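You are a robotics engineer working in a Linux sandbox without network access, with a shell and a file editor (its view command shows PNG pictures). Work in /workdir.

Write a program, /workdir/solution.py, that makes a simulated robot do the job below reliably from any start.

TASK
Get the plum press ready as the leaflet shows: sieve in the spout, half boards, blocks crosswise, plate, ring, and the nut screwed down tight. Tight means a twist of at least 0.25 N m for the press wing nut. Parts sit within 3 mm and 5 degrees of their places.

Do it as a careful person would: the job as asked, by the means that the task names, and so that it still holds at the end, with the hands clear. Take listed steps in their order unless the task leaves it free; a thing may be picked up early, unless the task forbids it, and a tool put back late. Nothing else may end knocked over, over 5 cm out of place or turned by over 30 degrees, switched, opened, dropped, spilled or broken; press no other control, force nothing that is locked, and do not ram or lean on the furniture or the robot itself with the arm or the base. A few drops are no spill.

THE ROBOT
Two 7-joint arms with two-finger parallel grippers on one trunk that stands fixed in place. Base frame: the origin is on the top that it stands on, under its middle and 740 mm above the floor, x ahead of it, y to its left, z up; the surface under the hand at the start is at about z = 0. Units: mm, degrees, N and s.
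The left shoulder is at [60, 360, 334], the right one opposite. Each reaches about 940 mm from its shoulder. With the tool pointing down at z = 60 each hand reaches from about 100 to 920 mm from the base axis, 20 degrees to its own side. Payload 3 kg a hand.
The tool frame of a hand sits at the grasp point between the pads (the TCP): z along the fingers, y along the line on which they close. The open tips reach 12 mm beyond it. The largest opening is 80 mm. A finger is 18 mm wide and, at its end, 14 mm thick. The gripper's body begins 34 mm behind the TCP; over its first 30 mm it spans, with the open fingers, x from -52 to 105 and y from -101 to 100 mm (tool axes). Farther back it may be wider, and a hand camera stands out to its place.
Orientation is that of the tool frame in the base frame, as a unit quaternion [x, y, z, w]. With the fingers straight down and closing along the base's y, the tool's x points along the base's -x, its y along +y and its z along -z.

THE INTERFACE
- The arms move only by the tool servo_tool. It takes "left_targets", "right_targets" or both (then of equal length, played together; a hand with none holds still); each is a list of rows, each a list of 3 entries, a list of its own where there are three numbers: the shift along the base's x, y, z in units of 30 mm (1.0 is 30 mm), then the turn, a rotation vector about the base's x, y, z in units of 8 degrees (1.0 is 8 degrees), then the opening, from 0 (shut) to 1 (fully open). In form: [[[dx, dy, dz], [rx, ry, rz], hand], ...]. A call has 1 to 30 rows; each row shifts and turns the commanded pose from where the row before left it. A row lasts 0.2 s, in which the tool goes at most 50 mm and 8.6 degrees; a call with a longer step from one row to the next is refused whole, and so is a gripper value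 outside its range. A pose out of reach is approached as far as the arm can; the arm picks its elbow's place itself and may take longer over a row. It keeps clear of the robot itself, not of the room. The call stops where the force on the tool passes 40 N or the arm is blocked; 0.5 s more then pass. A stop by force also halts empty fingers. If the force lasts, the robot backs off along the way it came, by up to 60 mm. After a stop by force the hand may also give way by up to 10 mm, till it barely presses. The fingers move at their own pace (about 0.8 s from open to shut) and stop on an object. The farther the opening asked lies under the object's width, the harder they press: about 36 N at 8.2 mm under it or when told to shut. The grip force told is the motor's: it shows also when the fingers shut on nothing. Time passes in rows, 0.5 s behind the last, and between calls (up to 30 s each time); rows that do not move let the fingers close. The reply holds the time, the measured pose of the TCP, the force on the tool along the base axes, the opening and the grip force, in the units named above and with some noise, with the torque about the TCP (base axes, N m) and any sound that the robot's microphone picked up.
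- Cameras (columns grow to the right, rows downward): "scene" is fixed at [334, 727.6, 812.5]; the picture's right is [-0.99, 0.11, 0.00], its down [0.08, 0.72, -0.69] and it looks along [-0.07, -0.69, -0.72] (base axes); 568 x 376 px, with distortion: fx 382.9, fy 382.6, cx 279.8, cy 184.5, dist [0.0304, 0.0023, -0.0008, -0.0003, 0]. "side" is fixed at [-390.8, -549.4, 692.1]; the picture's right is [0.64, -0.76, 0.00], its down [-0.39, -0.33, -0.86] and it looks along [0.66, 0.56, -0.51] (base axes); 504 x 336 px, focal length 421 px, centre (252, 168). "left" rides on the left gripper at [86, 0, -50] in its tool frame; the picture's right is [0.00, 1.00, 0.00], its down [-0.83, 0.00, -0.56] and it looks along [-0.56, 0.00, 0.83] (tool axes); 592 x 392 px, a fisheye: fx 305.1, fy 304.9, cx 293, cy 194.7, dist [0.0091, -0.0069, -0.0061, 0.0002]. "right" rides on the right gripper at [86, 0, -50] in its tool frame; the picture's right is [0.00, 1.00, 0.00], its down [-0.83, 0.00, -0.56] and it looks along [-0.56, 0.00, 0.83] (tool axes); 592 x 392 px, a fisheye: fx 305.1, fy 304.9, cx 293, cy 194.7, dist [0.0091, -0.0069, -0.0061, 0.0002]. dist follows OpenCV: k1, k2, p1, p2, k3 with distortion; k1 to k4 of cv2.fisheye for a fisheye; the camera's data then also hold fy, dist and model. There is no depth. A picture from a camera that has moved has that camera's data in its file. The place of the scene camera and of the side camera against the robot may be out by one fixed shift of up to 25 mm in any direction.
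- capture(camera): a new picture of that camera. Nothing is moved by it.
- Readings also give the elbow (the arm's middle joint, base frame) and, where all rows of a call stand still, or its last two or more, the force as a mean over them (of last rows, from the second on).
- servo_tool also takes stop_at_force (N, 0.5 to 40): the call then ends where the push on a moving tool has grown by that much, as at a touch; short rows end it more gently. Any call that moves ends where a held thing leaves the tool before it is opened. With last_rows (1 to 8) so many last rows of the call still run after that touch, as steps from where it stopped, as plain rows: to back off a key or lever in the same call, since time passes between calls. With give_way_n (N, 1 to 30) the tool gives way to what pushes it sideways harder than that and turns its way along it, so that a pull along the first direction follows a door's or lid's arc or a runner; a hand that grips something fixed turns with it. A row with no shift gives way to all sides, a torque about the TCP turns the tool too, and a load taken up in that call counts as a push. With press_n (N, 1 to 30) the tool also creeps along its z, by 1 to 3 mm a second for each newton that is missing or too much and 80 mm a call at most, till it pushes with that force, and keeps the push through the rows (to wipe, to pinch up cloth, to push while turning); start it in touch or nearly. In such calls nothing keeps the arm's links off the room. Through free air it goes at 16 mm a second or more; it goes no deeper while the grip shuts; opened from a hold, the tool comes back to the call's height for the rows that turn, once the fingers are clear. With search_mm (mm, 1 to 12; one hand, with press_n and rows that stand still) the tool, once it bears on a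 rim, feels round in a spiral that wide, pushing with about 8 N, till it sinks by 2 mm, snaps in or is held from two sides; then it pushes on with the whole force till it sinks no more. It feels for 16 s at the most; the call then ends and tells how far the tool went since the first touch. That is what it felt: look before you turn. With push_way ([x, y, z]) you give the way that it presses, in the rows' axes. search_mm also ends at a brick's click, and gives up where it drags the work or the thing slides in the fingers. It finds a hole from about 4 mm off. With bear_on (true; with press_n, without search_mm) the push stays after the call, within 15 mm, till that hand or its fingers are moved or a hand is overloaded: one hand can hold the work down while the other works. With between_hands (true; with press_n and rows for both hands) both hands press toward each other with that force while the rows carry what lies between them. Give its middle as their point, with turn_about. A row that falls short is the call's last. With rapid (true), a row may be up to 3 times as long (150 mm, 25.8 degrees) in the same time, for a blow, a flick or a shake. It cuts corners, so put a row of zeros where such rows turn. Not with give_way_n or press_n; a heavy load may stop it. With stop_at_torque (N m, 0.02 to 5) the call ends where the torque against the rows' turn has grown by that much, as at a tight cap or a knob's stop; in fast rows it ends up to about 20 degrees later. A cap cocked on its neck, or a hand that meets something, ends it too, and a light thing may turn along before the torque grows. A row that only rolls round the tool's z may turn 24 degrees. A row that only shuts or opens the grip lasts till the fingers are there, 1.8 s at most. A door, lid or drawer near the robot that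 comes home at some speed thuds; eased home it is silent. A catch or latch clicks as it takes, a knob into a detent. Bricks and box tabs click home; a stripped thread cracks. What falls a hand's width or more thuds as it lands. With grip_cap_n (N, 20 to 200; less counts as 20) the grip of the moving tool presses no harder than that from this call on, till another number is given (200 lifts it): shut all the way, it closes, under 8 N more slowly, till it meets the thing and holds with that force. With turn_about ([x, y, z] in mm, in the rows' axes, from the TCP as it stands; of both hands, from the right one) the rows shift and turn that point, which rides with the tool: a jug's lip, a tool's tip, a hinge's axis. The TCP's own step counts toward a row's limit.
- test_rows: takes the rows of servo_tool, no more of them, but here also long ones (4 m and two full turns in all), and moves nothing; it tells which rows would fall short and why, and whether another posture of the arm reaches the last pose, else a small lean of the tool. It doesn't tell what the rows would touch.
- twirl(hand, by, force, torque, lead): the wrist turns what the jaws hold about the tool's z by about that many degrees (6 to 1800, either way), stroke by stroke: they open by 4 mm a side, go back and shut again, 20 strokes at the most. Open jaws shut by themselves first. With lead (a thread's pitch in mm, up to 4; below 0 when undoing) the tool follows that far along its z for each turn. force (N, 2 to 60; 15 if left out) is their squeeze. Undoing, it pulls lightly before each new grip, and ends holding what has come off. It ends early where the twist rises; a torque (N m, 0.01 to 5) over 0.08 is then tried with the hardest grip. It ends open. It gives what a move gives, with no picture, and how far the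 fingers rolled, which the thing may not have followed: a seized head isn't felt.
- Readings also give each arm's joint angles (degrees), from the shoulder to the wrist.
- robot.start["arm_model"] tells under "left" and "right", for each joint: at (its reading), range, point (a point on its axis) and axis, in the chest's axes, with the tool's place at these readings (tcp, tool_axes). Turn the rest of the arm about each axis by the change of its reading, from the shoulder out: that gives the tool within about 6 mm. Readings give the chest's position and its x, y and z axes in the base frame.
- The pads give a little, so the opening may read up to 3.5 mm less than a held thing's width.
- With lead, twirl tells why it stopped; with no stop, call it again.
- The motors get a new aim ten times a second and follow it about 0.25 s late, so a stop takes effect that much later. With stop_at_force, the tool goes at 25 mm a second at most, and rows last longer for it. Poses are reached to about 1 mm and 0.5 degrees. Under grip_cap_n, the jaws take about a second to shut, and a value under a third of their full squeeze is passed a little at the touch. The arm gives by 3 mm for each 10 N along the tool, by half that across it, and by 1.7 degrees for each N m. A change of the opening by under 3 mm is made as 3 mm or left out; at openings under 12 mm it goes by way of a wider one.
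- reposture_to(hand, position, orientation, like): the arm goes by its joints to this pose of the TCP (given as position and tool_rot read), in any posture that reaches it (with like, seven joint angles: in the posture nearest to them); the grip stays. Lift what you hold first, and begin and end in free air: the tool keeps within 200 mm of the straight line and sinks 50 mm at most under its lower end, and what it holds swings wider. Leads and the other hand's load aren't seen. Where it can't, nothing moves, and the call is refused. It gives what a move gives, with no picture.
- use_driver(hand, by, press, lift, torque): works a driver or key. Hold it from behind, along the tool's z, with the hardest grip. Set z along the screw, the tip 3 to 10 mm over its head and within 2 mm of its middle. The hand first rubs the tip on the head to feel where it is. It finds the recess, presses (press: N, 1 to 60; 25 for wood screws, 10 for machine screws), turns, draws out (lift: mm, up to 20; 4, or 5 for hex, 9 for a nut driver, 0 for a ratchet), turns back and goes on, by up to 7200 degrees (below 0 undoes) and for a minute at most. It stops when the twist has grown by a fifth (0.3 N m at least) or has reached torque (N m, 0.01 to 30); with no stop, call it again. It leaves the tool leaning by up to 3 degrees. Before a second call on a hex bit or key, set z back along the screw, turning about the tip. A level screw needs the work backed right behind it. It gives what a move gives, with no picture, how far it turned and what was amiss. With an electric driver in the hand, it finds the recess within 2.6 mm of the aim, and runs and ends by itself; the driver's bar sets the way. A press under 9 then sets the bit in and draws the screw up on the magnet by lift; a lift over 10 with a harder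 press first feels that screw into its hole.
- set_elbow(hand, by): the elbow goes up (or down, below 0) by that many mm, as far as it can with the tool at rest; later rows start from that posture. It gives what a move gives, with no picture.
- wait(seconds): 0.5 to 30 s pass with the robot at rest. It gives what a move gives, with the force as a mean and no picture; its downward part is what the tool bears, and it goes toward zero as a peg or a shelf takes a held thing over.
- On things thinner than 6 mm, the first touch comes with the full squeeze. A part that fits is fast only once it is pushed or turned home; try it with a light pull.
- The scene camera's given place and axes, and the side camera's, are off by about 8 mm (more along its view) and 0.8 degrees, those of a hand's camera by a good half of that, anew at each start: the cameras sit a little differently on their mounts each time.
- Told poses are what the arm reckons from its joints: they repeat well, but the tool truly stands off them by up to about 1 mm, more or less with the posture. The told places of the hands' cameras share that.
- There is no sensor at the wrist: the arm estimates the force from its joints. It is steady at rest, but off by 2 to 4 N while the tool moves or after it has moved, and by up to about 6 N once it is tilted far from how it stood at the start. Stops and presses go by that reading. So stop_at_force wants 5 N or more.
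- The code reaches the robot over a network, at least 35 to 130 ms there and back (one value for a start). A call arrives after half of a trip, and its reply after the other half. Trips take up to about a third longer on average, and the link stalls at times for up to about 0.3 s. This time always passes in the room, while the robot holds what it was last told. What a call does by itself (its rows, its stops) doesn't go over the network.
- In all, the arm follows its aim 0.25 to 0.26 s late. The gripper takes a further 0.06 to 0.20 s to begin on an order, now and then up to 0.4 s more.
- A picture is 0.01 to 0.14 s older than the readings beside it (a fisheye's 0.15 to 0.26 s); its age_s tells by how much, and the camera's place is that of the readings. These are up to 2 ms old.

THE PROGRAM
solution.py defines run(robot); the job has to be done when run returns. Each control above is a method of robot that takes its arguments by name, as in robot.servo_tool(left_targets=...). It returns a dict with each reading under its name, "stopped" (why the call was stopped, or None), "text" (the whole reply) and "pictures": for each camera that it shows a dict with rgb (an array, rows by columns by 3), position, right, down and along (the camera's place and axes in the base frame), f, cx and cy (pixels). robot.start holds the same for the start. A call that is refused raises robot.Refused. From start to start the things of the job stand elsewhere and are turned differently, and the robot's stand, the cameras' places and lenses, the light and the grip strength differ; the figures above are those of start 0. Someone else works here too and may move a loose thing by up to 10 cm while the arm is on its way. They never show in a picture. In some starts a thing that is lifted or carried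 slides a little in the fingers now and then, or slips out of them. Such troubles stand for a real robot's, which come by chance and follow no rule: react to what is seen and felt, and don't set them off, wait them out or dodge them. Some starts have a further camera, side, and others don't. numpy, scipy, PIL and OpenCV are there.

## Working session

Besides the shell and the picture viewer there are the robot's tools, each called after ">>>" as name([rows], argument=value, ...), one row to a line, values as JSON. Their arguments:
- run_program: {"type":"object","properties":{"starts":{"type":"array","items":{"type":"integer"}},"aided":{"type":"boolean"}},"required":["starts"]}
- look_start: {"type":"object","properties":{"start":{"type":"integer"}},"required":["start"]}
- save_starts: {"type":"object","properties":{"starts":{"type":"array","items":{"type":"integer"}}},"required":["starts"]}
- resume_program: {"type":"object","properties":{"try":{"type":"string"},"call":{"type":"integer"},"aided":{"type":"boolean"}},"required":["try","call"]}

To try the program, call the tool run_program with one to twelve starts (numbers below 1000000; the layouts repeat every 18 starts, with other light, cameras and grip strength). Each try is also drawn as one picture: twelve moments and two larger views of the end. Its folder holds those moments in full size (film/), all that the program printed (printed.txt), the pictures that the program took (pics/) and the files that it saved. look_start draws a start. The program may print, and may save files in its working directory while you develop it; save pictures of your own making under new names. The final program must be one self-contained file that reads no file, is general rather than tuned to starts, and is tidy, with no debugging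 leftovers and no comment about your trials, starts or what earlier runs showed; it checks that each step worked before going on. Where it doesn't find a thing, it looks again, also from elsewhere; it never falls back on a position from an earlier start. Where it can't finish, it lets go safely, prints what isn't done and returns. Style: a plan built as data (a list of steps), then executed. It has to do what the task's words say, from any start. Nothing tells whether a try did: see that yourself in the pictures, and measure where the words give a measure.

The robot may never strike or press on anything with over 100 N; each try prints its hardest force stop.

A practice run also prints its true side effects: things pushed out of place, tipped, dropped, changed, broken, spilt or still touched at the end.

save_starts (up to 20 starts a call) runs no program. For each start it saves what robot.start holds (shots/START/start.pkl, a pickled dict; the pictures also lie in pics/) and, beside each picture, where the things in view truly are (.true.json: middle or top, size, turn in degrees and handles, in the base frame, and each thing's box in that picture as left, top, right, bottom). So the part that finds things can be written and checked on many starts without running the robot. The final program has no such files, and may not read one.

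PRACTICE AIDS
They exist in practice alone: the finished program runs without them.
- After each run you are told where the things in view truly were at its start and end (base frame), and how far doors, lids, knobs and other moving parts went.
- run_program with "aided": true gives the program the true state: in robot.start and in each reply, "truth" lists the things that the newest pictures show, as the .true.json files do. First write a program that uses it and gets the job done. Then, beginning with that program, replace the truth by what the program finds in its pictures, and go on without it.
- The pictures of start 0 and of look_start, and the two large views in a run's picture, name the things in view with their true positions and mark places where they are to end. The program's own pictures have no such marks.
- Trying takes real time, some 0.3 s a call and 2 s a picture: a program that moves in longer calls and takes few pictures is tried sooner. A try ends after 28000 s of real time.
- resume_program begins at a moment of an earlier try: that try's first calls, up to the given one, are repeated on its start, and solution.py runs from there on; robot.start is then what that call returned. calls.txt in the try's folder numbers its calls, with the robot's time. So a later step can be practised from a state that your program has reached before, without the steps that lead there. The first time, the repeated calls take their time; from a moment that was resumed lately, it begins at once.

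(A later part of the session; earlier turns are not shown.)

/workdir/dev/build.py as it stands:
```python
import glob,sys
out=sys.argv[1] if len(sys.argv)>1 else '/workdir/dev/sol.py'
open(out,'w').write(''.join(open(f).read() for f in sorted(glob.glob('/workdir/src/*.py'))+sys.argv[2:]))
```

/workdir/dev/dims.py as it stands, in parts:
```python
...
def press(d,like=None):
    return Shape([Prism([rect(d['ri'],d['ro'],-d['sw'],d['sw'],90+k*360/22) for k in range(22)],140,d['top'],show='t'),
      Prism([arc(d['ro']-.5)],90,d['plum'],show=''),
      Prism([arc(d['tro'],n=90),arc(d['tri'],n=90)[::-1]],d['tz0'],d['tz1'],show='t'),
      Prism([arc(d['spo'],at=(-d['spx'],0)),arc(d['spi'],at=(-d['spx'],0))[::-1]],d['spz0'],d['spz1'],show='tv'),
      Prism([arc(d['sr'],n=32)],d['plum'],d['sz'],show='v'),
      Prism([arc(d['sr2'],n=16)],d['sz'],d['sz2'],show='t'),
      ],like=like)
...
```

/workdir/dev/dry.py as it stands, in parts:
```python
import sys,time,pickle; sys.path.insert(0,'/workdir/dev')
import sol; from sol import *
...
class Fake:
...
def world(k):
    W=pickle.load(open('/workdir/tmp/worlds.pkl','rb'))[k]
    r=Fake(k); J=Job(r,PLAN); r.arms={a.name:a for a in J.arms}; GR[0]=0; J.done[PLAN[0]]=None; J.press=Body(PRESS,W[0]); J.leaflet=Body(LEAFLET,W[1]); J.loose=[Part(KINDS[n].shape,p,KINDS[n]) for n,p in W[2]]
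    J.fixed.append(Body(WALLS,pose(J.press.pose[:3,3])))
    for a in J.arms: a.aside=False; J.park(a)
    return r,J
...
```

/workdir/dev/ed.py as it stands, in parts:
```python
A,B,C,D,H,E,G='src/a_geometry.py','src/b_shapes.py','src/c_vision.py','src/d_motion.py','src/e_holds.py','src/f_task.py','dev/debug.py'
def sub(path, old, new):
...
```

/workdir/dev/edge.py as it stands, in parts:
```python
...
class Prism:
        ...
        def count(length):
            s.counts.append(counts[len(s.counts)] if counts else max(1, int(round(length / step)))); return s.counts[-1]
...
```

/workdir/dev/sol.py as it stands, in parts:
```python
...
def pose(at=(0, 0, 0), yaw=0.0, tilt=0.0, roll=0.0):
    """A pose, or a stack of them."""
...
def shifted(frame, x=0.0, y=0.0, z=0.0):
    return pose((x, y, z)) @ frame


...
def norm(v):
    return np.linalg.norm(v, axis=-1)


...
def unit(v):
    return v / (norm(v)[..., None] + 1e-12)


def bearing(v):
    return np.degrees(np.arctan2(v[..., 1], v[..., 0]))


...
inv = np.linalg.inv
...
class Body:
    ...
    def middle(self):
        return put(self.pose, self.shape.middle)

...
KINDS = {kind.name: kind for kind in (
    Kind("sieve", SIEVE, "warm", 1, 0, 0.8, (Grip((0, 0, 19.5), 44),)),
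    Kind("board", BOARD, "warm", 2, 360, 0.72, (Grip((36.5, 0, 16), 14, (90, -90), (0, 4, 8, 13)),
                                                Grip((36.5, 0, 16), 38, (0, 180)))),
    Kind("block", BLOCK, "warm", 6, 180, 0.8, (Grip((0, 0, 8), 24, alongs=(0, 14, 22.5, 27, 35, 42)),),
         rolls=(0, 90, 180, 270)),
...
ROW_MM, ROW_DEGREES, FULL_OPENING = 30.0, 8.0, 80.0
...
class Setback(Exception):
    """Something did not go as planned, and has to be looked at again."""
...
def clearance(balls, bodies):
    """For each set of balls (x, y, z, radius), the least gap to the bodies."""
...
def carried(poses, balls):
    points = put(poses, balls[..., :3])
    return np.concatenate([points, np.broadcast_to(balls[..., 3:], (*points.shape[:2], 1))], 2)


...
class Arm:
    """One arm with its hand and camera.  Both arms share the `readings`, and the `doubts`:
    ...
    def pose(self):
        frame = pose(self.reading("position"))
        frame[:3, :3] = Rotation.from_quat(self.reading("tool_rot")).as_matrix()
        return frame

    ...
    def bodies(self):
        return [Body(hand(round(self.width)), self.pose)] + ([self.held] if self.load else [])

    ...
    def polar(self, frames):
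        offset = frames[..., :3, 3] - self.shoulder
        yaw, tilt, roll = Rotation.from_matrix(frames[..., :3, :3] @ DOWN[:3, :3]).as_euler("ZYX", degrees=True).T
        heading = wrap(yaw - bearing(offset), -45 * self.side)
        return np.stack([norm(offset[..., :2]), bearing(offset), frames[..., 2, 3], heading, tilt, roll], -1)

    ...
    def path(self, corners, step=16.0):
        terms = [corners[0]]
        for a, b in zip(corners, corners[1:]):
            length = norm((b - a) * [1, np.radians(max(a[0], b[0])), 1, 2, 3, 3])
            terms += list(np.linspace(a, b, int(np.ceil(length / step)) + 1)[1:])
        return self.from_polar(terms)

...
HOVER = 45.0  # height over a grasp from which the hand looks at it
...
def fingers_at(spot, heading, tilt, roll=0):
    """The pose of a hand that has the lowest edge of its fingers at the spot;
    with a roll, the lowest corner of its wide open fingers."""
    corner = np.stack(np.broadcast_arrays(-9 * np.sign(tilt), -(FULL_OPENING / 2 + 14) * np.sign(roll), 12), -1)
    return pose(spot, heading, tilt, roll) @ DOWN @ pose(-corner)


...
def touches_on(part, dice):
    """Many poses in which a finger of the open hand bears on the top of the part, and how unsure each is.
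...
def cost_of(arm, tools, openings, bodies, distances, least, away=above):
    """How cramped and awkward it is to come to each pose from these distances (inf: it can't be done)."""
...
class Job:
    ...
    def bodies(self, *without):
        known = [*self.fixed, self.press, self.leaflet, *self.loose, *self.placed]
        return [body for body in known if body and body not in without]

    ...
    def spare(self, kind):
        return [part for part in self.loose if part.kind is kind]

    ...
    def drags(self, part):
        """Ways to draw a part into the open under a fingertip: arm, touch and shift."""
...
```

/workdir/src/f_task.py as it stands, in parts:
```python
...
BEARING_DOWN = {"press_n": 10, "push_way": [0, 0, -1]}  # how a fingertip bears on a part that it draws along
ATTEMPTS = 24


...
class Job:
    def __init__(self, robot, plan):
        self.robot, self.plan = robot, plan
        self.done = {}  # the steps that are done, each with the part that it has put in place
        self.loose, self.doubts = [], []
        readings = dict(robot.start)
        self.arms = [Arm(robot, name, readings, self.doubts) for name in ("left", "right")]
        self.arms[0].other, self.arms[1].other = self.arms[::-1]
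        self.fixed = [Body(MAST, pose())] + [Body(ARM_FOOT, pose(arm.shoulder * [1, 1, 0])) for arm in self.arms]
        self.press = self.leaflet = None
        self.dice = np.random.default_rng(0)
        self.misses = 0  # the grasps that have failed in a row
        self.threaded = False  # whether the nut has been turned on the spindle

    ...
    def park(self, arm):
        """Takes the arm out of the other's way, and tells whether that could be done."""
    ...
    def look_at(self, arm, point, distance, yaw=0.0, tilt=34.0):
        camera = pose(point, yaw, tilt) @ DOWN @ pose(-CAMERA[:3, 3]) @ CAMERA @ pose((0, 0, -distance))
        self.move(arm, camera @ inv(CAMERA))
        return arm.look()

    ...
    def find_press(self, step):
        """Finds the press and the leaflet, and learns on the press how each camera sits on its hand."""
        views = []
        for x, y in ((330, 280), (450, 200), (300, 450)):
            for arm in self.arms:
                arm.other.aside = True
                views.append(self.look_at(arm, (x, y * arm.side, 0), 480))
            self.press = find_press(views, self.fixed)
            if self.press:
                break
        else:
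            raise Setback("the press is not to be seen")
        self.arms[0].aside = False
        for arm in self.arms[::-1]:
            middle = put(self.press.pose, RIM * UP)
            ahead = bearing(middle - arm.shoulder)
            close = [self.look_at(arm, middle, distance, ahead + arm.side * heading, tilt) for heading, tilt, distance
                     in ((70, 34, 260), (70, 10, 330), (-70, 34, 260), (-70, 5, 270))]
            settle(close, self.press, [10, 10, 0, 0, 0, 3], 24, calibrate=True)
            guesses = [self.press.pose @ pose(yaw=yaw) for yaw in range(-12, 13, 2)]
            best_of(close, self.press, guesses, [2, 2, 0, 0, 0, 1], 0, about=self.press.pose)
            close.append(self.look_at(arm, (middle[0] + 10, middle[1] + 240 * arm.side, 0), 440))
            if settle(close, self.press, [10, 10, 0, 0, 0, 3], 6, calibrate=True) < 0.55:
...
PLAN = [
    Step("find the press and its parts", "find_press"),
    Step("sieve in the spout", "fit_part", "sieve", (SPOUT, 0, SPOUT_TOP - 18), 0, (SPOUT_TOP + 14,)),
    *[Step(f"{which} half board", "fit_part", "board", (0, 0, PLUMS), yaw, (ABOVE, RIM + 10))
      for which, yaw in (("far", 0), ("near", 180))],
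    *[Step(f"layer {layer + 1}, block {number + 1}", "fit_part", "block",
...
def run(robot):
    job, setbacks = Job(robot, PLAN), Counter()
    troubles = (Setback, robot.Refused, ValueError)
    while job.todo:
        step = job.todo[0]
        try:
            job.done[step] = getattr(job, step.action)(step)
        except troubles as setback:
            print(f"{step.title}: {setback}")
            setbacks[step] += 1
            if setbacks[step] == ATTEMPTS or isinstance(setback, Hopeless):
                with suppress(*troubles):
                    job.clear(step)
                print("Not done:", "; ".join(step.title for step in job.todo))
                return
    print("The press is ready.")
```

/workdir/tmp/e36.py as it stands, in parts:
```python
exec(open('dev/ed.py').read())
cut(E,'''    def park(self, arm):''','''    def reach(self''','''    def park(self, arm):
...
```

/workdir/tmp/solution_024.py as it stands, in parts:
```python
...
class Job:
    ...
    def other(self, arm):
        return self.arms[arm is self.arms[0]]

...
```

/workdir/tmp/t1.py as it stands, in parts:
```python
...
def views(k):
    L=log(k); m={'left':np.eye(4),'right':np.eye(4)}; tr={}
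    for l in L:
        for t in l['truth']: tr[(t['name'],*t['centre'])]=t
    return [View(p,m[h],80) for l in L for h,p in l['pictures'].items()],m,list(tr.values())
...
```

```bash
cd /workdir; for d in runs/0[3-4]*/; do [ -f $d/calls.txt ] && echo $(tail -1 $d/calls.txt | awk '{print $2}') $d; done | sort -n | tail -6
grep -n "def pooled" -A14 src/c_vision.py
cat dev/ed.py
python - <<'E'
exec(open('dev/ed.py').read())
F='src/f_task.py'
s=open(F).read()
old='''            for arm in self.arms:
                arm.other.aside = True
                views.append(self.look_at(arm, (x, y * arm.side, 0), 480))
            self.press = find_press(views, self.fixed)
            if self.press:
                break
        else:
            raise Setback("the press is not to be seen")
        self.arms[0].aside = False
        for arm in self.arms[::-1]:
'''
new='''            for arm in sorted(self.arms, key=lambda arm: arm.side * arm.pose[1, 3]):  # the inner hand goes first
                arm.other.aside = True
                with suppress(NoWay):
                    views.append(self.look_at(arm, (x, y * arm.side, 0), 480))
                arm.other.aside = False
            self.press = find_press(views, self.fixed) if views else None
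            if self.press:
                break
        else:
            for arm in self.arms:
                self.park(arm)
            raise Setback("the press is not to be seen")
        for arm in self.arms[::-1]:
'''
assert s.count(old)==1
s=s.replace(old,new)
old='''ATTEMPTS = 24
'''
new='''ATTEMPTS, PATIENCE = 24, 2700  # setbacks in one step, and seconds in all, after which a setback ends the work
'''
assert s.count(old)==1
s=s.replace(old,new)
old='''            if setbacks[step] == ATTEMPTS or isinstance(setback, Hopeless):
'''
new='''            if setbacks[step] == ATTEMPTS or job.readings["t"] > PATIENCE or isinstance(setback, Hopeless):
'''
assert s.count(old)==1
s=s.replace(old,new)
old='''        readings = dict(robot.start)
        self.arms = [Arm(robot, name, readings, self.doubts) for name in ("left", "right")]
'''
new='''        self.readings = dict(robot.start)
        self.arms = [Arm(robot, name, self.readings, self.doubts) for name in ("left", "right")]
'''
assert s.count(old)==1
s=s.replace(old,new)
open(F,'w').write(s)
E
python dev/build.py; cat > tmp/t186b.py <<'E'
import sys,pickle; sys.path.insert(0,'/workdir/dev')
from dry import *
class Done(Exception): pass
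def fp(views,h): raise Done(len(views))
sol.find_press=fp
for k in [186,183,*range(18)]:
    r=Fake(k); J=Job(r,PLAN); r.arms={a.name:a for a in J.arms}
    try: J.find_press(PLAN[0])
    except Done as e: print(k,'views',e,[a.aside for a in J.arms],round(r.t,1),flush=True)
    except Exception as e: print(k,'ERR',repr(e))
E
time python tmp/t186b.py
```

```text
1297.1 runs/030_start117/
1351.1 runs/030_start121/
1449.1 runs/037_start173/
1832.9 runs/031_start133/
1977.2 runs/034_start145/
9021.3 runs/045_start183/
202:def pooled(views, colour, z, hiders):
203-    layers = [view.top_view(colour, z, hiders) for view in views]
204-    return (np.sum(layers, 0) / np.maximum(np.count_nonzero(layers, axis=0), 1)).astype(np.float32)
205-
206-
207-def find_press(views, hiders):
208-    """Matches the ring of staves and the green tray with its spout."""
209-    x, y = grid(160)
210-    staves = np.abs(np.hypot(x, y) - 64) < 7
211-    tray = (np.abs(np.hypot(x, y) - 89) < 7) | (np.hypot(x - SPOUT, y) < 24)
212-    layers = [(pooled(views, "warm", RIM, hiders), stencil(staves)),
213-              (pooled(views, "green", SPOUT_TOP, hiders), stencil(tray))]
214-    found = matches(layers, range(0, 360, 6), 0.17, 100)
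215-    return Body(PRESS, found[0]) if found else None
216-
A,B,C,D,H,E,G='src/a_geometry.py','src/b_shapes.py','src/c_vision.py','src/d_motion.py','src/e_holds.py','src/f_task.py','dev/debug.py'
def sub(path, old, new):
    s=open(path).read(); assert s.count(old)==1,(path,old,s.count(old)); open(path,'w').write(s.replace(old,new))
def cut(path, a, b, new):
    s=open(path).read(); assert s.count(a)==1,(a,s.count(a)); i=s.index(a); j=s.index(b,i); open(path,'w').write(s[:i]+new+s[j:])
186 views 2 [False, False] 4.0
183 views 2 [False, False] 3.6
0 views 2 [False, False] 3.2
1 views 2 [False, False] 4.0
2 views 2 [False, False] 3.8
3 views 2 [False, False] 3.8
4 views 2 [False, False] 3.2
5 views 2 [False, False] 3.0
6 views 2 [False, False] 4.2
7 views 2 [False, False] 4.4
8 views 2 [False, False] 3.0
9 views 2 [False, False] 3.8
10 views 2 [False, False] 3.0
11 views 2 [False, False] 4.0
12 views 2 [False, False] 3.4
13 views 2 [False, False] 3.4
14 views 2 [False, False] 4.0
15 views 2 [False, False] 3.6
16 views 2 [False, False] 3.8
17 views 2 [False, False] 3.6
real	0m7.320s
user	0m7.360s
sys	0m0.090s
```

```bash
cd /workdir; python dev/build.py solution.py; cp solution.py tmp/clean_v4.py; diff tmp/clean_v3.py solution.py; awk 'length>120' solution.py | wc -l; python -c "import ast;ast.parse(open('solution.py').read())"; grep -n "open(\|truth\|pickle\|imwrite" solution.py
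```

```text
1294c1294
< ATTEMPTS = 24
---
> ATTEMPTS, PATIENCE = 24, 2700  # setbacks in one step, and seconds in all, after which a setback ends the work
1318,1319c1318,1319
<         readings = dict(robot.start)
<         self.arms = [Arm(robot, name, readings, self.doubts) for name in ("left", "right")]
---
>         self.readings = dict(robot.start)
>         self.arms = [Arm(robot, name, self.readings, self.doubts) for name in ("left", "right")]
1411c1411
<             for arm in self.arms:
---
>             for arm in sorted(self.arms, key=lambda arm: arm.side * arm.pose[1, 3]):  # the inner hand goes first
1413,1414c1413,1416
<                 views.append(self.look_at(arm, (x, y * arm.side, 0), 480))
<             self.press = find_press(views, self.fixed)
---
>                 with suppress(NoWay):
>                     views.append(self.look_at(arm, (x, y * arm.side, 0), 480))
>                 arm.other.aside = False
>             self.press = find_press(views, self.fixed) if views else None
1417a1420,1421
>             for arm in self.arms:
>                 self.park(arm)
1419d1422
<         self.arms[0].aside = False
1901c1904
<             if setbacks[step] == ATTEMPTS or isinstance(setback, Hopeless):
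---
>             if setbacks[step] == ATTEMPTS or job.readings["t"] > PATIENCE or isinstance(setback, Hopeless):
0
```

```bash
cd /workdir; head -30 runs/045_start183/printed.txt; ls runs/045_start183/pics | wc -l; sed -n 95,200p src/a_geometry.py; sed -n 255,367p src/c_vision.py
```

```text
near half board: the board is not where it was
near half board: the board can't be got at
near half board: the board can't be got at
near half board: the part had to change its hold
near half board: an earlier step has to be done again
far half board: the part had to change its hold
far half board: the board is not where it was
near half board: the board can't be got at
near half board: the board can't be got at
near half board: the board can't be got at
near half board: the board can't be got at
near half board: the board can't be got at
near half board: the board can't be got at
near half board: the board can't be got at
near half board: the board can't be got at
near half board: the board can't be got at
near half board: the board can't be got at
near half board: the board can't be got at
near half board: the board can't be got at
near half board: the board can't be got at
near half board: the board can't be got at
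near half board: the board can't be got at
near half board: the board can't be got at
near half board: the board can't be got at
near half board: the board can't be got at
near half board: the board can't be got at
Not done: near half board; layer 1, block 1; layer 1, block 2; layer 2, block 1; layer 2, block 2; layer 3, block 1; layer 3, block 2; plate; ring; nut on the spindle; nut screwed down tight; hands clear
3080
    t(op), b(ottom), u(pright)."""

    def __init__(self, loops, bottom, top, frame=None, show="tbu"):
        self.loops = [np.array(loop, float) for loop in loops]
        self.bottom, self.top, self.show = bottom, top, show
        self.frame = np.eye(4) if frame is None else frame
        self.back = inv(self.frame)
        self.corners = np.vstack(self.loops)
        self.sides = np.vstack([np.roll(loop, -1, 0) - loop for loop in self.loops])
        self.low = np.r_[self.corners.min(0), bottom]
        self.high = np.r_[self.corners.max(0), top]

    def crossings(self, start, way):
        """For rays in the plane: how far along each side is met, and whether it is met."""
        wx, wy = self.corners[:, 0] - start[:, :1], self.corners[:, 1] - start[:, 1:2]
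        ex, ey = self.sides.T
        det = way[:, :1] * ey - way[:, 1:2] * ex + 1e-15
        on_side = (wx * way[:, 1:2] - wy * way[:, :1]) / det
        return (wx * ey - wy * ex) / det, (on_side >= 0) & (on_side < 1)

    def hides(self, points, eye):
        points = put(self.back, points)
        way = put(self.back, eye) - points + 1e-7
        a, b = (self.low - points) / way, (self.high - points) / way
        enter = np.maximum(np.minimum(a, b).max(1) - 1e-6, 0)
        leave = np.minimum(np.maximum(a, b).min(1) + 1e-6, 1)
        hidden = leave > enter
        along, met = self.crossings(points[hidden], way[hidden])
        met &= along > enter[hidden, None]
        hidden[hidden] = (met.sum(1) % 2 == 1) | (met & (along < leave[hidden, None])).any(1)
        return hidden

    def flat_distance(self, xy):
        w = xy[:, None] - self.corners
        share = np.clip(dot(w, self.sides) / (self.sides ** 2).sum(1), 0, 1)
        along, met = self.crossings(xy, np.array([[0.8, 0.6001]]))
        inside = (met & (along > 0)).sum(1) % 2
        return norm(w - share[..., None] * self.sides).min(1) * (1 - 2 * inside)

    def distance(self, points, exact_within):
        """Signed distance; that of the bounding box where this is large anyway."""
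        points = put(self.back, points)
        beyond = np.maximum(self.low - points, points - self.high)
        gap = norm(np.maximum(beyond, 0))
        near = gap < exact_within
        both = np.c_[self.flat_distance(points[near, :2]), beyond[near, 2]]
        gap[near] = norm(np.maximum(both, 0)) + np.minimum(both.max(1), 0)
        return gap

    def edges(self, step):
        """Points on the edges: place, direction and the normals of the two faces."""
        def spread(length):
            count = max(1, round(length / step))
            return (np.arange(count) + 0.5) / count

        rows = []
        for loop in self.loops:
            sides = np.roll(loop, -1, 0) - loop
            way = np.c_[unit(sides), np.zeros(len(loop))]
            out = np.cross(way, UP)
            for i, corner in enumerate(loop):
                for mark, z, face in (("t", self.top, UP), ("b", self.bottom, -UP)):
                    if mark in self.show:
                        rows += [[[*(corner + s * sides[i]), z], way[i], out[i], face]
                                 for s in spread(norm(sides[i]))]
                if "u" in self.show and np.cross(way[i - 1], way[i])[2] > 0:
                    rows += [[[*corner, self.bottom + s * (self.top - self.bottom)], UP, out[i - 1], out[i]]
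                             for s in spread(self.top - self.bottom)]
        rows = np.array(rows, float).reshape(-1, 4, 3) @ self.frame[:3, :3].T
        rows[:, 0] += self.frame[:3, 3]
        return rows


class Tube(Prism):
    def __init__(self, radius, bore, bottom, top, at=(0, 0), show="tbu"):
        count = int(24 + 0.6 * radius)
        loops = [arc(radius, 0, 360, count)[:-1]] + [arc(bore, 360, 0, count)[:-1]] * (bore > 0)
        super().__init__(loops, bottom, top, pose((*at, 0)), show)
        self.radius, self.bore = radius, bore or -FAR

    def flat_distance(self, xy):
        return np.maximum(norm(xy) - self.radius, self.bore - norm(xy))


class Shape:
    """A solid made of prisms, with the points of its outer edges."""

    def __init__(self, prisms, step=3.0):
        self.prisms = prisms
        rows = np.vstack([prism.edges(step) for prism in prisms])
        rounded = dot(rows[:, 2], rows[:, 3]) > 0.9
        keep = np.ones(len(rows), bool)
        for a, b in ((1, 1), (1, -1), (-1, 1)):
            beside = rows[:, 0] + 0.3 * (a * rows[:, 2] + b * rows[:, 3])
            keep &= (self.distance(beside) > 0) | (rounded & (a != b))
        self.points, self.ways, self.face_a, self.face_b = rows[keep].transpose(1, 0, 2)
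        self.rounded = rounded[keep]
        self.outline = np.c_[self.points, np.zeros(keep.sum())][::2]  # as balls of no size
        hull = np.vstack([put(p.frame, np.array(list(product(*zip(p.low, p.high))))) for p in prisms])
        self.low, self.high = hull.min(0), hull.max(0)
        self.middle = (self.low + self.high) / 2

    def distance(self, points, exact_within=FAR):
        return np.min([prism.distance(points, exact_within) for prism in self.prisms], 0)

    def hides(self, points, eye):
    focal, size, eye = 300, 480, views[0].eye
    axis = (np.arange(size) - (size - 1) / 2) / focal
    rays = np.stack([*np.meshgrid(axis, axis), -np.ones((size, size))], -1)

    def blur(image, radius):
        return cv2.GaussianBlur(image, (0, 0), radius)

    def detail(view, image):
        seen = view.shows(view.eye + 300 * rays[::4, ::4].reshape(-1, 3)).reshape(size // 4, -1)
        seen = cv2.erode(np.kron(seen, np.ones((4, 4), np.float32)), np.ones((11, 11)))
        return (image - blur(image, 2.5)) * seen[..., None]

    images = [view.sample(view.contrast, view.eye + 300 * rays) for view in views]
    slopes = [(8 * cv2.Sobel(blur(images[0], 0.9), -1, *order)).astype(np.int16) for order in ((1, 0), (0, 1))]
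    edges = cv2.Canny(*slopes, 100, 160, L2gradient=True) > 0
    first, *others = map(detail, views, images)

    def agreement(view, image, depth):
        offset = eye - view.eye
        scale = depth / (depth - offset[2])
        warp = np.c_[scale * np.eye(2), (size - 1) / 2 * (1 - scale) + focal * scale * offset[:2] / depth]
        image = cv2.warpAffine(image, warp, (size, size), flags=cv2.INTER_LINEAR | cv2.WARP_INVERSE_MAP)
        both, own = (blur(x @ np.ones(3, np.float32), 1.8)[edges] for x in (first * image, first ** 2 + image ** 2))
        return 2 * both / (own + 1)

    nearness = np.linspace(1 / (eye[2] + 12), 1 / max(eye[2] - 310, 110), 150)
    votes = []
    for depth in 1 / nearness:
        each = np.array([agreement(view, image, depth) for view, image in zip(views[1:], others)])
        votes.append(0.7 * np.maximum(each[:2], each[2:]).mean(0) + 0.3 * each.mean(0))
    votes, levels = np.array(votes), np.arange(len(nearness))
    best = votes[1:-1].argmax(0) + 1
    a, b, c = (votes[best + k, np.arange(len(best))] for k in (-1, 0, 1))
    rival = np.where(np.abs(levels[:, None] - best) > 5, votes, -1).max(0)
    depths = 1 / np.interp(best + np.clip(0.5 * (a - c) / (a - 2 * b + c - 1e-6), -1, 1), levels, nearness)
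    return (eye + depths[:, None] * rays[edges])[(b > 0.55) & (b > rival + 0.05)]


def drawn_to(points, eye, shape, poses, reach):
    """Moves many poses of a shape so that its edges come nearer to the points within reach of them.
    Also tells what share of the points that is."""
    back = inv(poses)
    local = put(back, points)
    edge = shape.nearest_edge(local)
    off, to_eye = local - shape.points[edge], put(back, eye[None]) - local
    facing = np.maximum(dot(shape.face_a[edge], to_eye), dot(shape.face_b[edge], to_eye)) > 0
    weight = facing / (1 + np.maximum(dot(off, off) - 1, 0) / reach ** 2) ** 2
    matrix, vector = np.diag([0.5] * 3 + [0.14] * 3), 0
    for normal in (shape.face_a[edge], np.cross(shape.ways[edge], shape.face_a[edge])):
        slopes = np.concatenate([normal, np.radians(np.cross(local - shape.middle, normal))], -1)
        weighted = np.swapaxes(slopes * weight[..., None], 1, 2)
        matrix, vector = matrix + weighted @ slopes, vector + weighted @ dot(normal, off)[..., None]
    steps = twist(np.linalg.solve(matrix, vector)[..., 0])
    return poses @ pose(shape.middle) @ steps @ pose(-shape.middle), weight.mean(1)


def guess_poses(points, eye, shape, dice, count=600):
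    """Poses in which the shape accounts for many of the points, best first."""
    size, left, guesses = norm(shape.high - shape.low) / 2, points, []
    while len(left) > 25 and len(guesses) < 60:
        near = norm(left - dice.choice(left, 60)[:, None]) < 0.7 * size
        heap = near[near.sum(1).argmax()]
        middle, left = left[heap].mean(0), left[~heap]
        local = points[norm(points - middle) < 1.3 * size + 10]
        tilt, roll = dice.normal(90 * np.array([dice.choice([0, 0, 0, 1, -1], count), dice.choice(4, count)]), 15)
        middles = dice.normal(middle - 8 * UP, [size / 4, size / 4, 3], (count, 3))
        poses = pose(middles, dice.uniform(0, 360, count), tilt, roll) @ pose(-shape.middle)
        for reach, keep in zip((16, 12, 8, 6, 5, 4, 3, 3, 2, 2), (count, count, count, 200, 100, 100, 50, 25, 12, 8)):
            poses, share = drawn_to(dice.choice(local, 50 + 4000 // len(poses)), eye, shape, poses, reach)
            best = np.argsort(-share)[:keep]
            poses = poses[best]
        guesses += zip(share[best] * len(local), poses)
    return [guess for _, guess in sorted(guesses, key=lambda guess: -guess[0])]


def laid_flat(part):
    """The part with the face that is nearest to the table lying on it."""
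    axis = part.pose[:3, np.abs(part.pose[2, :3]).argmax()]
    turn = twist(np.r_[0, 0, 0, Rotation.align_vectors([UP], [axis * np.sign(axis[2])])[0].as_rotvec(degrees=True)])
    frame = pose(part.middle) @ turn @ pose(-part.middle) @ part.pose
    return part.at(shifted(frame, z=-put(frame, part.shape.skin)[:, 2].min()))


def find_stray(views, cloud, kind, bodies, dice):
    """The part of this kind, however it lies, that best accounts for the cloud, with its score."""
    coloured = views[0].sample(cv2.dilate(views[0].colours[kind.colour], np.ones((5, 5))), cloud[None])[0] > 0.5
    gaps = [body.distance(cloud) - 7 * (body.shape is LEAFLET) for body in bodies]
    points = cloud[coloured & (np.min([*gaps, cloud[:, 2]], 0) > 3)]

    def unsupported(part):
        """How far it hovers over other things, or is sunk in them."""
        skin = put(part.pose, part.shape.skin[::3])
        gaps = np.min([skin[:, 2], *[body.distance(skin) for body in bodies]], 0)
        return max(gaps.min(), -np.quantile(gaps, 0.03), 0)

    tried, scores = [], {}
    for guess in guess_poses(points, views[0].eye, kind.shape, dice):
        part = Part(kind.shape, guess, kind)
        if len(tried) == 12 or unsupported(part) > 9 or any(tree.query(part.points)[0].max() < 4 for tree in tried):
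            continue
        tried.append(KDTree(part.points))
        flat = laid_flat(part)
        for option in [part] + [flat] * int(norm(flat.points - part.points).max() < 14):
            fit = settle(views, option, option.doubt(3, 6, option is part), 3, bodies)
            if fit > 0.9 * kind.sharp and unsupported(option) < 5:
                accounted = (KDTree(option.points).query(points)[0] < 3).sum()
                scores[option] = accounted * (fit + 0.04 * option.flat) ** 3 / (1 + (unsupported(option) / 6) ** 2)
    best = max(scores, key=scores.get, default=None)
    if best and kind.shape is RING and best.pose[2, 2] < 0:
        best.pose = best.rolled(180)
    return best, scores.get(best, 0)
```

```bash
cd /workdir; cat > tmp/t183.py <<'E'
import sys,pickle; sys.path.insert(0,'/workdir/dev')
from dry import *
r,J=world(3)
print(J.press.pose[:3,3],bearing(J.press.pose[:,0]))
b=min(J.spare(KINDS['board']),key=lambda p:norm(p.middle[:2]-[362,-184]))
print(b.middle,bearing(b.pose[:,0]))
b.pose=shifted(b.pose,387-b.middle[0],-90-b.middle[1])
print(clearance(carried(b.pose[None],b.shape.outline),J.bodies(b)))
t0=time.time()
for arm,touch,shift in islice(J.drags(b),4):
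    print(arm.name,arm.polar(touch),shift,(inv(b.pose)@touch)[:3,3],time.time()-t0)
print('done',time.time()-t0)
E
python tmp/t183.py; cat dev/debug.py | head -80
```

```text
[350.  -50.9   0. ] 0.4027746662618337
[ 364.  -184.9   14. ] -23.607497195303196
[23.]
done 120.78164553642273


# ======== development logging
import time as _time, pickle as _pickle, traceback as _tb
np.set_printoptions(precision=1, suppress=True, linewidth=200)
_LOG = []; _J = []; _N = [0]; _ST = []
def _say(*a):
    t = _J[0].arms[0].readings['t'] if _J else 0
    _LOG.append(f'[{_N[0]} {t:.0f}] ' + ' '.join(str(x) for x in a))
    open('debug.txt', 'w').write('\n'.join(_LOG) + '\n')
def _six(a, b): return np.r_[between(a, b)]
def _wrap(cls, name, show):
    f = getattr(cls, name)
    def g(*a, **k):
        r = f(*a, **k); show(r, *a, **k); return r
    setattr(cls, name, g)
_settle = settle
def settle(views, body, slack, sweep, hiders=(), about=None, calibrate=False):
    p0 = body.pose; f = _settle(views, body, slack, sweep, hiders, about, calibrate)
    nm = body.kind.name if hasattr(body, 'kind') else 'press' if body.shape is PRESS else 'leaflet'
    if slack[0] != 8:
        _say('   fit', nm, 'in hand' if about is not None else '', f'{f:.2f}', 'moved', _six(p0, body.pose), 'at', body.pose[:3, 3], np.r_[between(np.eye(4), views[0].mount)] if calibrate else '', 'pic', getattr(views[0], 'n', 0))
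        _ST.append((getattr(views[0], 'n', 0), nm, p0, body.pose, f, views[0].mount.copy()))
    return f
_best_of = best_of
def best_of(views, body, guesses, *a, **k):
    global settle
    p0 = body.pose; keep = settle; cnt = [0]
    def counted(*x, **y): cnt[0] += 1; return _settle(*x, **y)
    settle = counted
    try: f = _best_of(views, body, guesses, *a, **k)
    finally: settle = keep
    nm = body.kind.name if hasattr(body, 'kind') else 'press'
    _say('   fit', nm, 'in hand' if k.get('about') is not None and nm != 'press' else '', f'{f:.2f}', 'moved', _six(p0, body.pose), 'at', body.pose[:3, 3], 'pic', getattr(views[0], 'n', 0), f'best of {cnt[0]}' * (cnt[0] > 1))
    _ST.append((getattr(views[0], 'n', 0), nm, p0, body.pose, f, views[0].mount.copy()))
    return f
def _lk(r, arm): r.n = _N[0]; _PIC.append((_N[0], arm.name, arm.width))
_PIC = []
_wrap(Arm, 'look', _lk)
_wrap(Arm, 'travel', lambda r, arm, goal, *a: _say('  travel', arm.name, arm.polar(goal).round(), 'err', _six(goal, arm.pose), 'q', arm.reading('joint angles').round()))
_wrap(Arm, 'slide', lambda r, arm, goal, *a, **k: (k or r) and _say('  slide', arm.name, 'err', _six(goal, arm.pose), 'F', arm.reading('wrist_force'), 'w', arm.width, r))
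_sj = Arm.set_jaws
def _sj2(arm, o):
    c = o != arm.asked; _sj(arm, o)
    if c: _say('  jaws', round(o, 1), '->', arm.width, 'F', arm.reading('wrist_force'))
Arm.set_jaws = _sj2
_wrap(Arm, 'reaches', lambda r, arm, *a: r or _say('  NOT REACHED', _LAST[0]['text'].split('(')[-1][:80]))
_wrap(Job, '__init__', lambda r, job, *a: _J.append(job))
_eo = error_of
def error_of(part, goal):
    r = _eo(part, goal); _say('  ERROR', part.kind.name, f'{3 * r:.1f}', _six(goal, part.pose)); return r
_LAST = [None]; _TR = []
_wrap(Job, 'reach', lambda r, job, arm, tool, o=None, **k: r and _say('  REACH', arm.name, arm.polar(tool).round(), 'opening', o))
def _desc(p): return f'{p.kind.name} {p.middle.round()} tilt {np.degrees(np.arccos(np.clip(p.pose[2, 2], -1, 1))):.0f}'
def _pre(cls, name, show):
    f = getattr(cls, name)
    def g(*a, **k): show(*a, **k); return f(*a, **k)
    setattr(cls, name, g)
_pre(Arm, 'follow', lambda arm, poses: _say('  follow', arm.name, len(poses), arm.polar(poses[-1]).round()) if RESUME else 0)
_pre(Job, 'inspect', lambda job, spot: _say('  INSPECT', spot.round(), [k.name for k in job.missing()]))
_wrap(Job, 'forget', lambda r, job, p: _say('  FORGET', _desc(p)))
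_pre(Job, 'undo', lambda job, p: p in job.placed and _say('  UNDO', _desc(p)))
_pre(Job, 'put_down', lambda job, arm: _say('  PUT_DOWN'))
_wrap(Job, 'set_aside', lambda r, job, arm: _say('  SET_ASIDE', r))
_wrap(Job, 'hand_over', lambda r, job, arm: _say('  HAND_OVER', r))
_wrap(Job, 'meetings', lambda r, job, g, t: _say('  MEETINGS', len(r), [(g.polar(x[0]).round(), t.polar(x[0] @ g.load.pose @ x[1]).round()) for x in r[:1]]))
_wrap(Job, 'approach', lambda r, job, parts, room: _say('  GRASP', room, r and (_desc(r.part), round(r.width, 1), round(r.cost, 1))))
_fs = find_stray
def find_stray(*a):
    global settle
    keep = settle; settle = _settle
    try: r = _fs(*a)
    finally: settle = keep
    _say('  STRAY', a[2].name, r[0] and _desc(r[0]), round(r[1]), [(e['centre'], e['tilt']) for n, t in _TR[-5:-4] for e in t if r[0] and norm(e['centre'] - r[0].middle) < 20])
    if r[0]: _ST.append((a[0][0].n, a[2].name, r[0].pose, r[0].pose, 2, a[0][0].mount.copy()))
    return r
class _Quit(Exception): pass
class _Robot:
    def __init__(s, r): s.r = r
    def __getattr__(s, n):
```

```bash
cd /workdir; cat > tmp/t183b.py <<'E'
import sys,pickle; sys.path.insert(0,'/workdir/dev')
from dry import *
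def rim_touches(part,dice):
    heading, tilt, roll = dice.uniform([0, -33, -42], [360, 55, 42], (4000, 3)).T
    points=part.points
    spots=dice.choice(points,4000); spots=spots+7*unit((part.middle-spots)*[1,1,0])
    spots[:, 2] = [points[norm((points - spot)[:, :2]) < 19, 2].max(initial=0) for spot in spots]
    return fingers_at(spots, heading, tilt, roll)
r,J=world(3); rng=np.random.default_rng(int(sys.argv[1])); t0=time.time()
P=J.press.pose[:3,3]
while time.time()-t0<100:
    kn=rng.choice(['board','block','block','plate'])
    b=J.spare(KINDS[kn])[0]; keep=b.pose
    rad=rng.uniform(55,115); ang=rng.uniform(0,360)
    b.pose=pose(P+[rad*np.cos(np.radians(ang)),rad*np.sin(np.radians(ang)),0],rng.uniform(0,360))@pose(-b.shape.middle*[1,1,0])
    others=J.bodies(b)
    if clearance(carried(b.pose[None],b.shape.outline),others)[0]>2:
        T,l=touches_on(b,J.dice); T2=rim_touches(b,J.dice)
        n=[sum(np.isfinite(cost_of(a,t,FULL_OPENING,others,(-2,HOVER),3.5)).sum() for a in J.arms) for t in (T,T2)]
        print(kn,round(rad),round(ang),'far',round(norm((b.points-P)[:,:2]).max()),n,flush=True)
    b.pose=keep
E
(OMP_NUM_THREADS=1 python tmp/t183b.py 1 > tmp/o1.txt & OMP_NUM_THREADS=1 python tmp/t183b.py 2 > tmp/o2.txt; wait); sort -k2 -n tmp/o1.txt tmp/o2.txt
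```

```text
block 61 73 far 103 [np.int64(0), np.int64(0)]
block 74 152 far 125 [np.int64(1), np.int64(5)]
block 78 67 far 123 [np.int64(0), np.int64(21)]
block 112 52 far 148 [np.int64(604), np.int64(313)]
```

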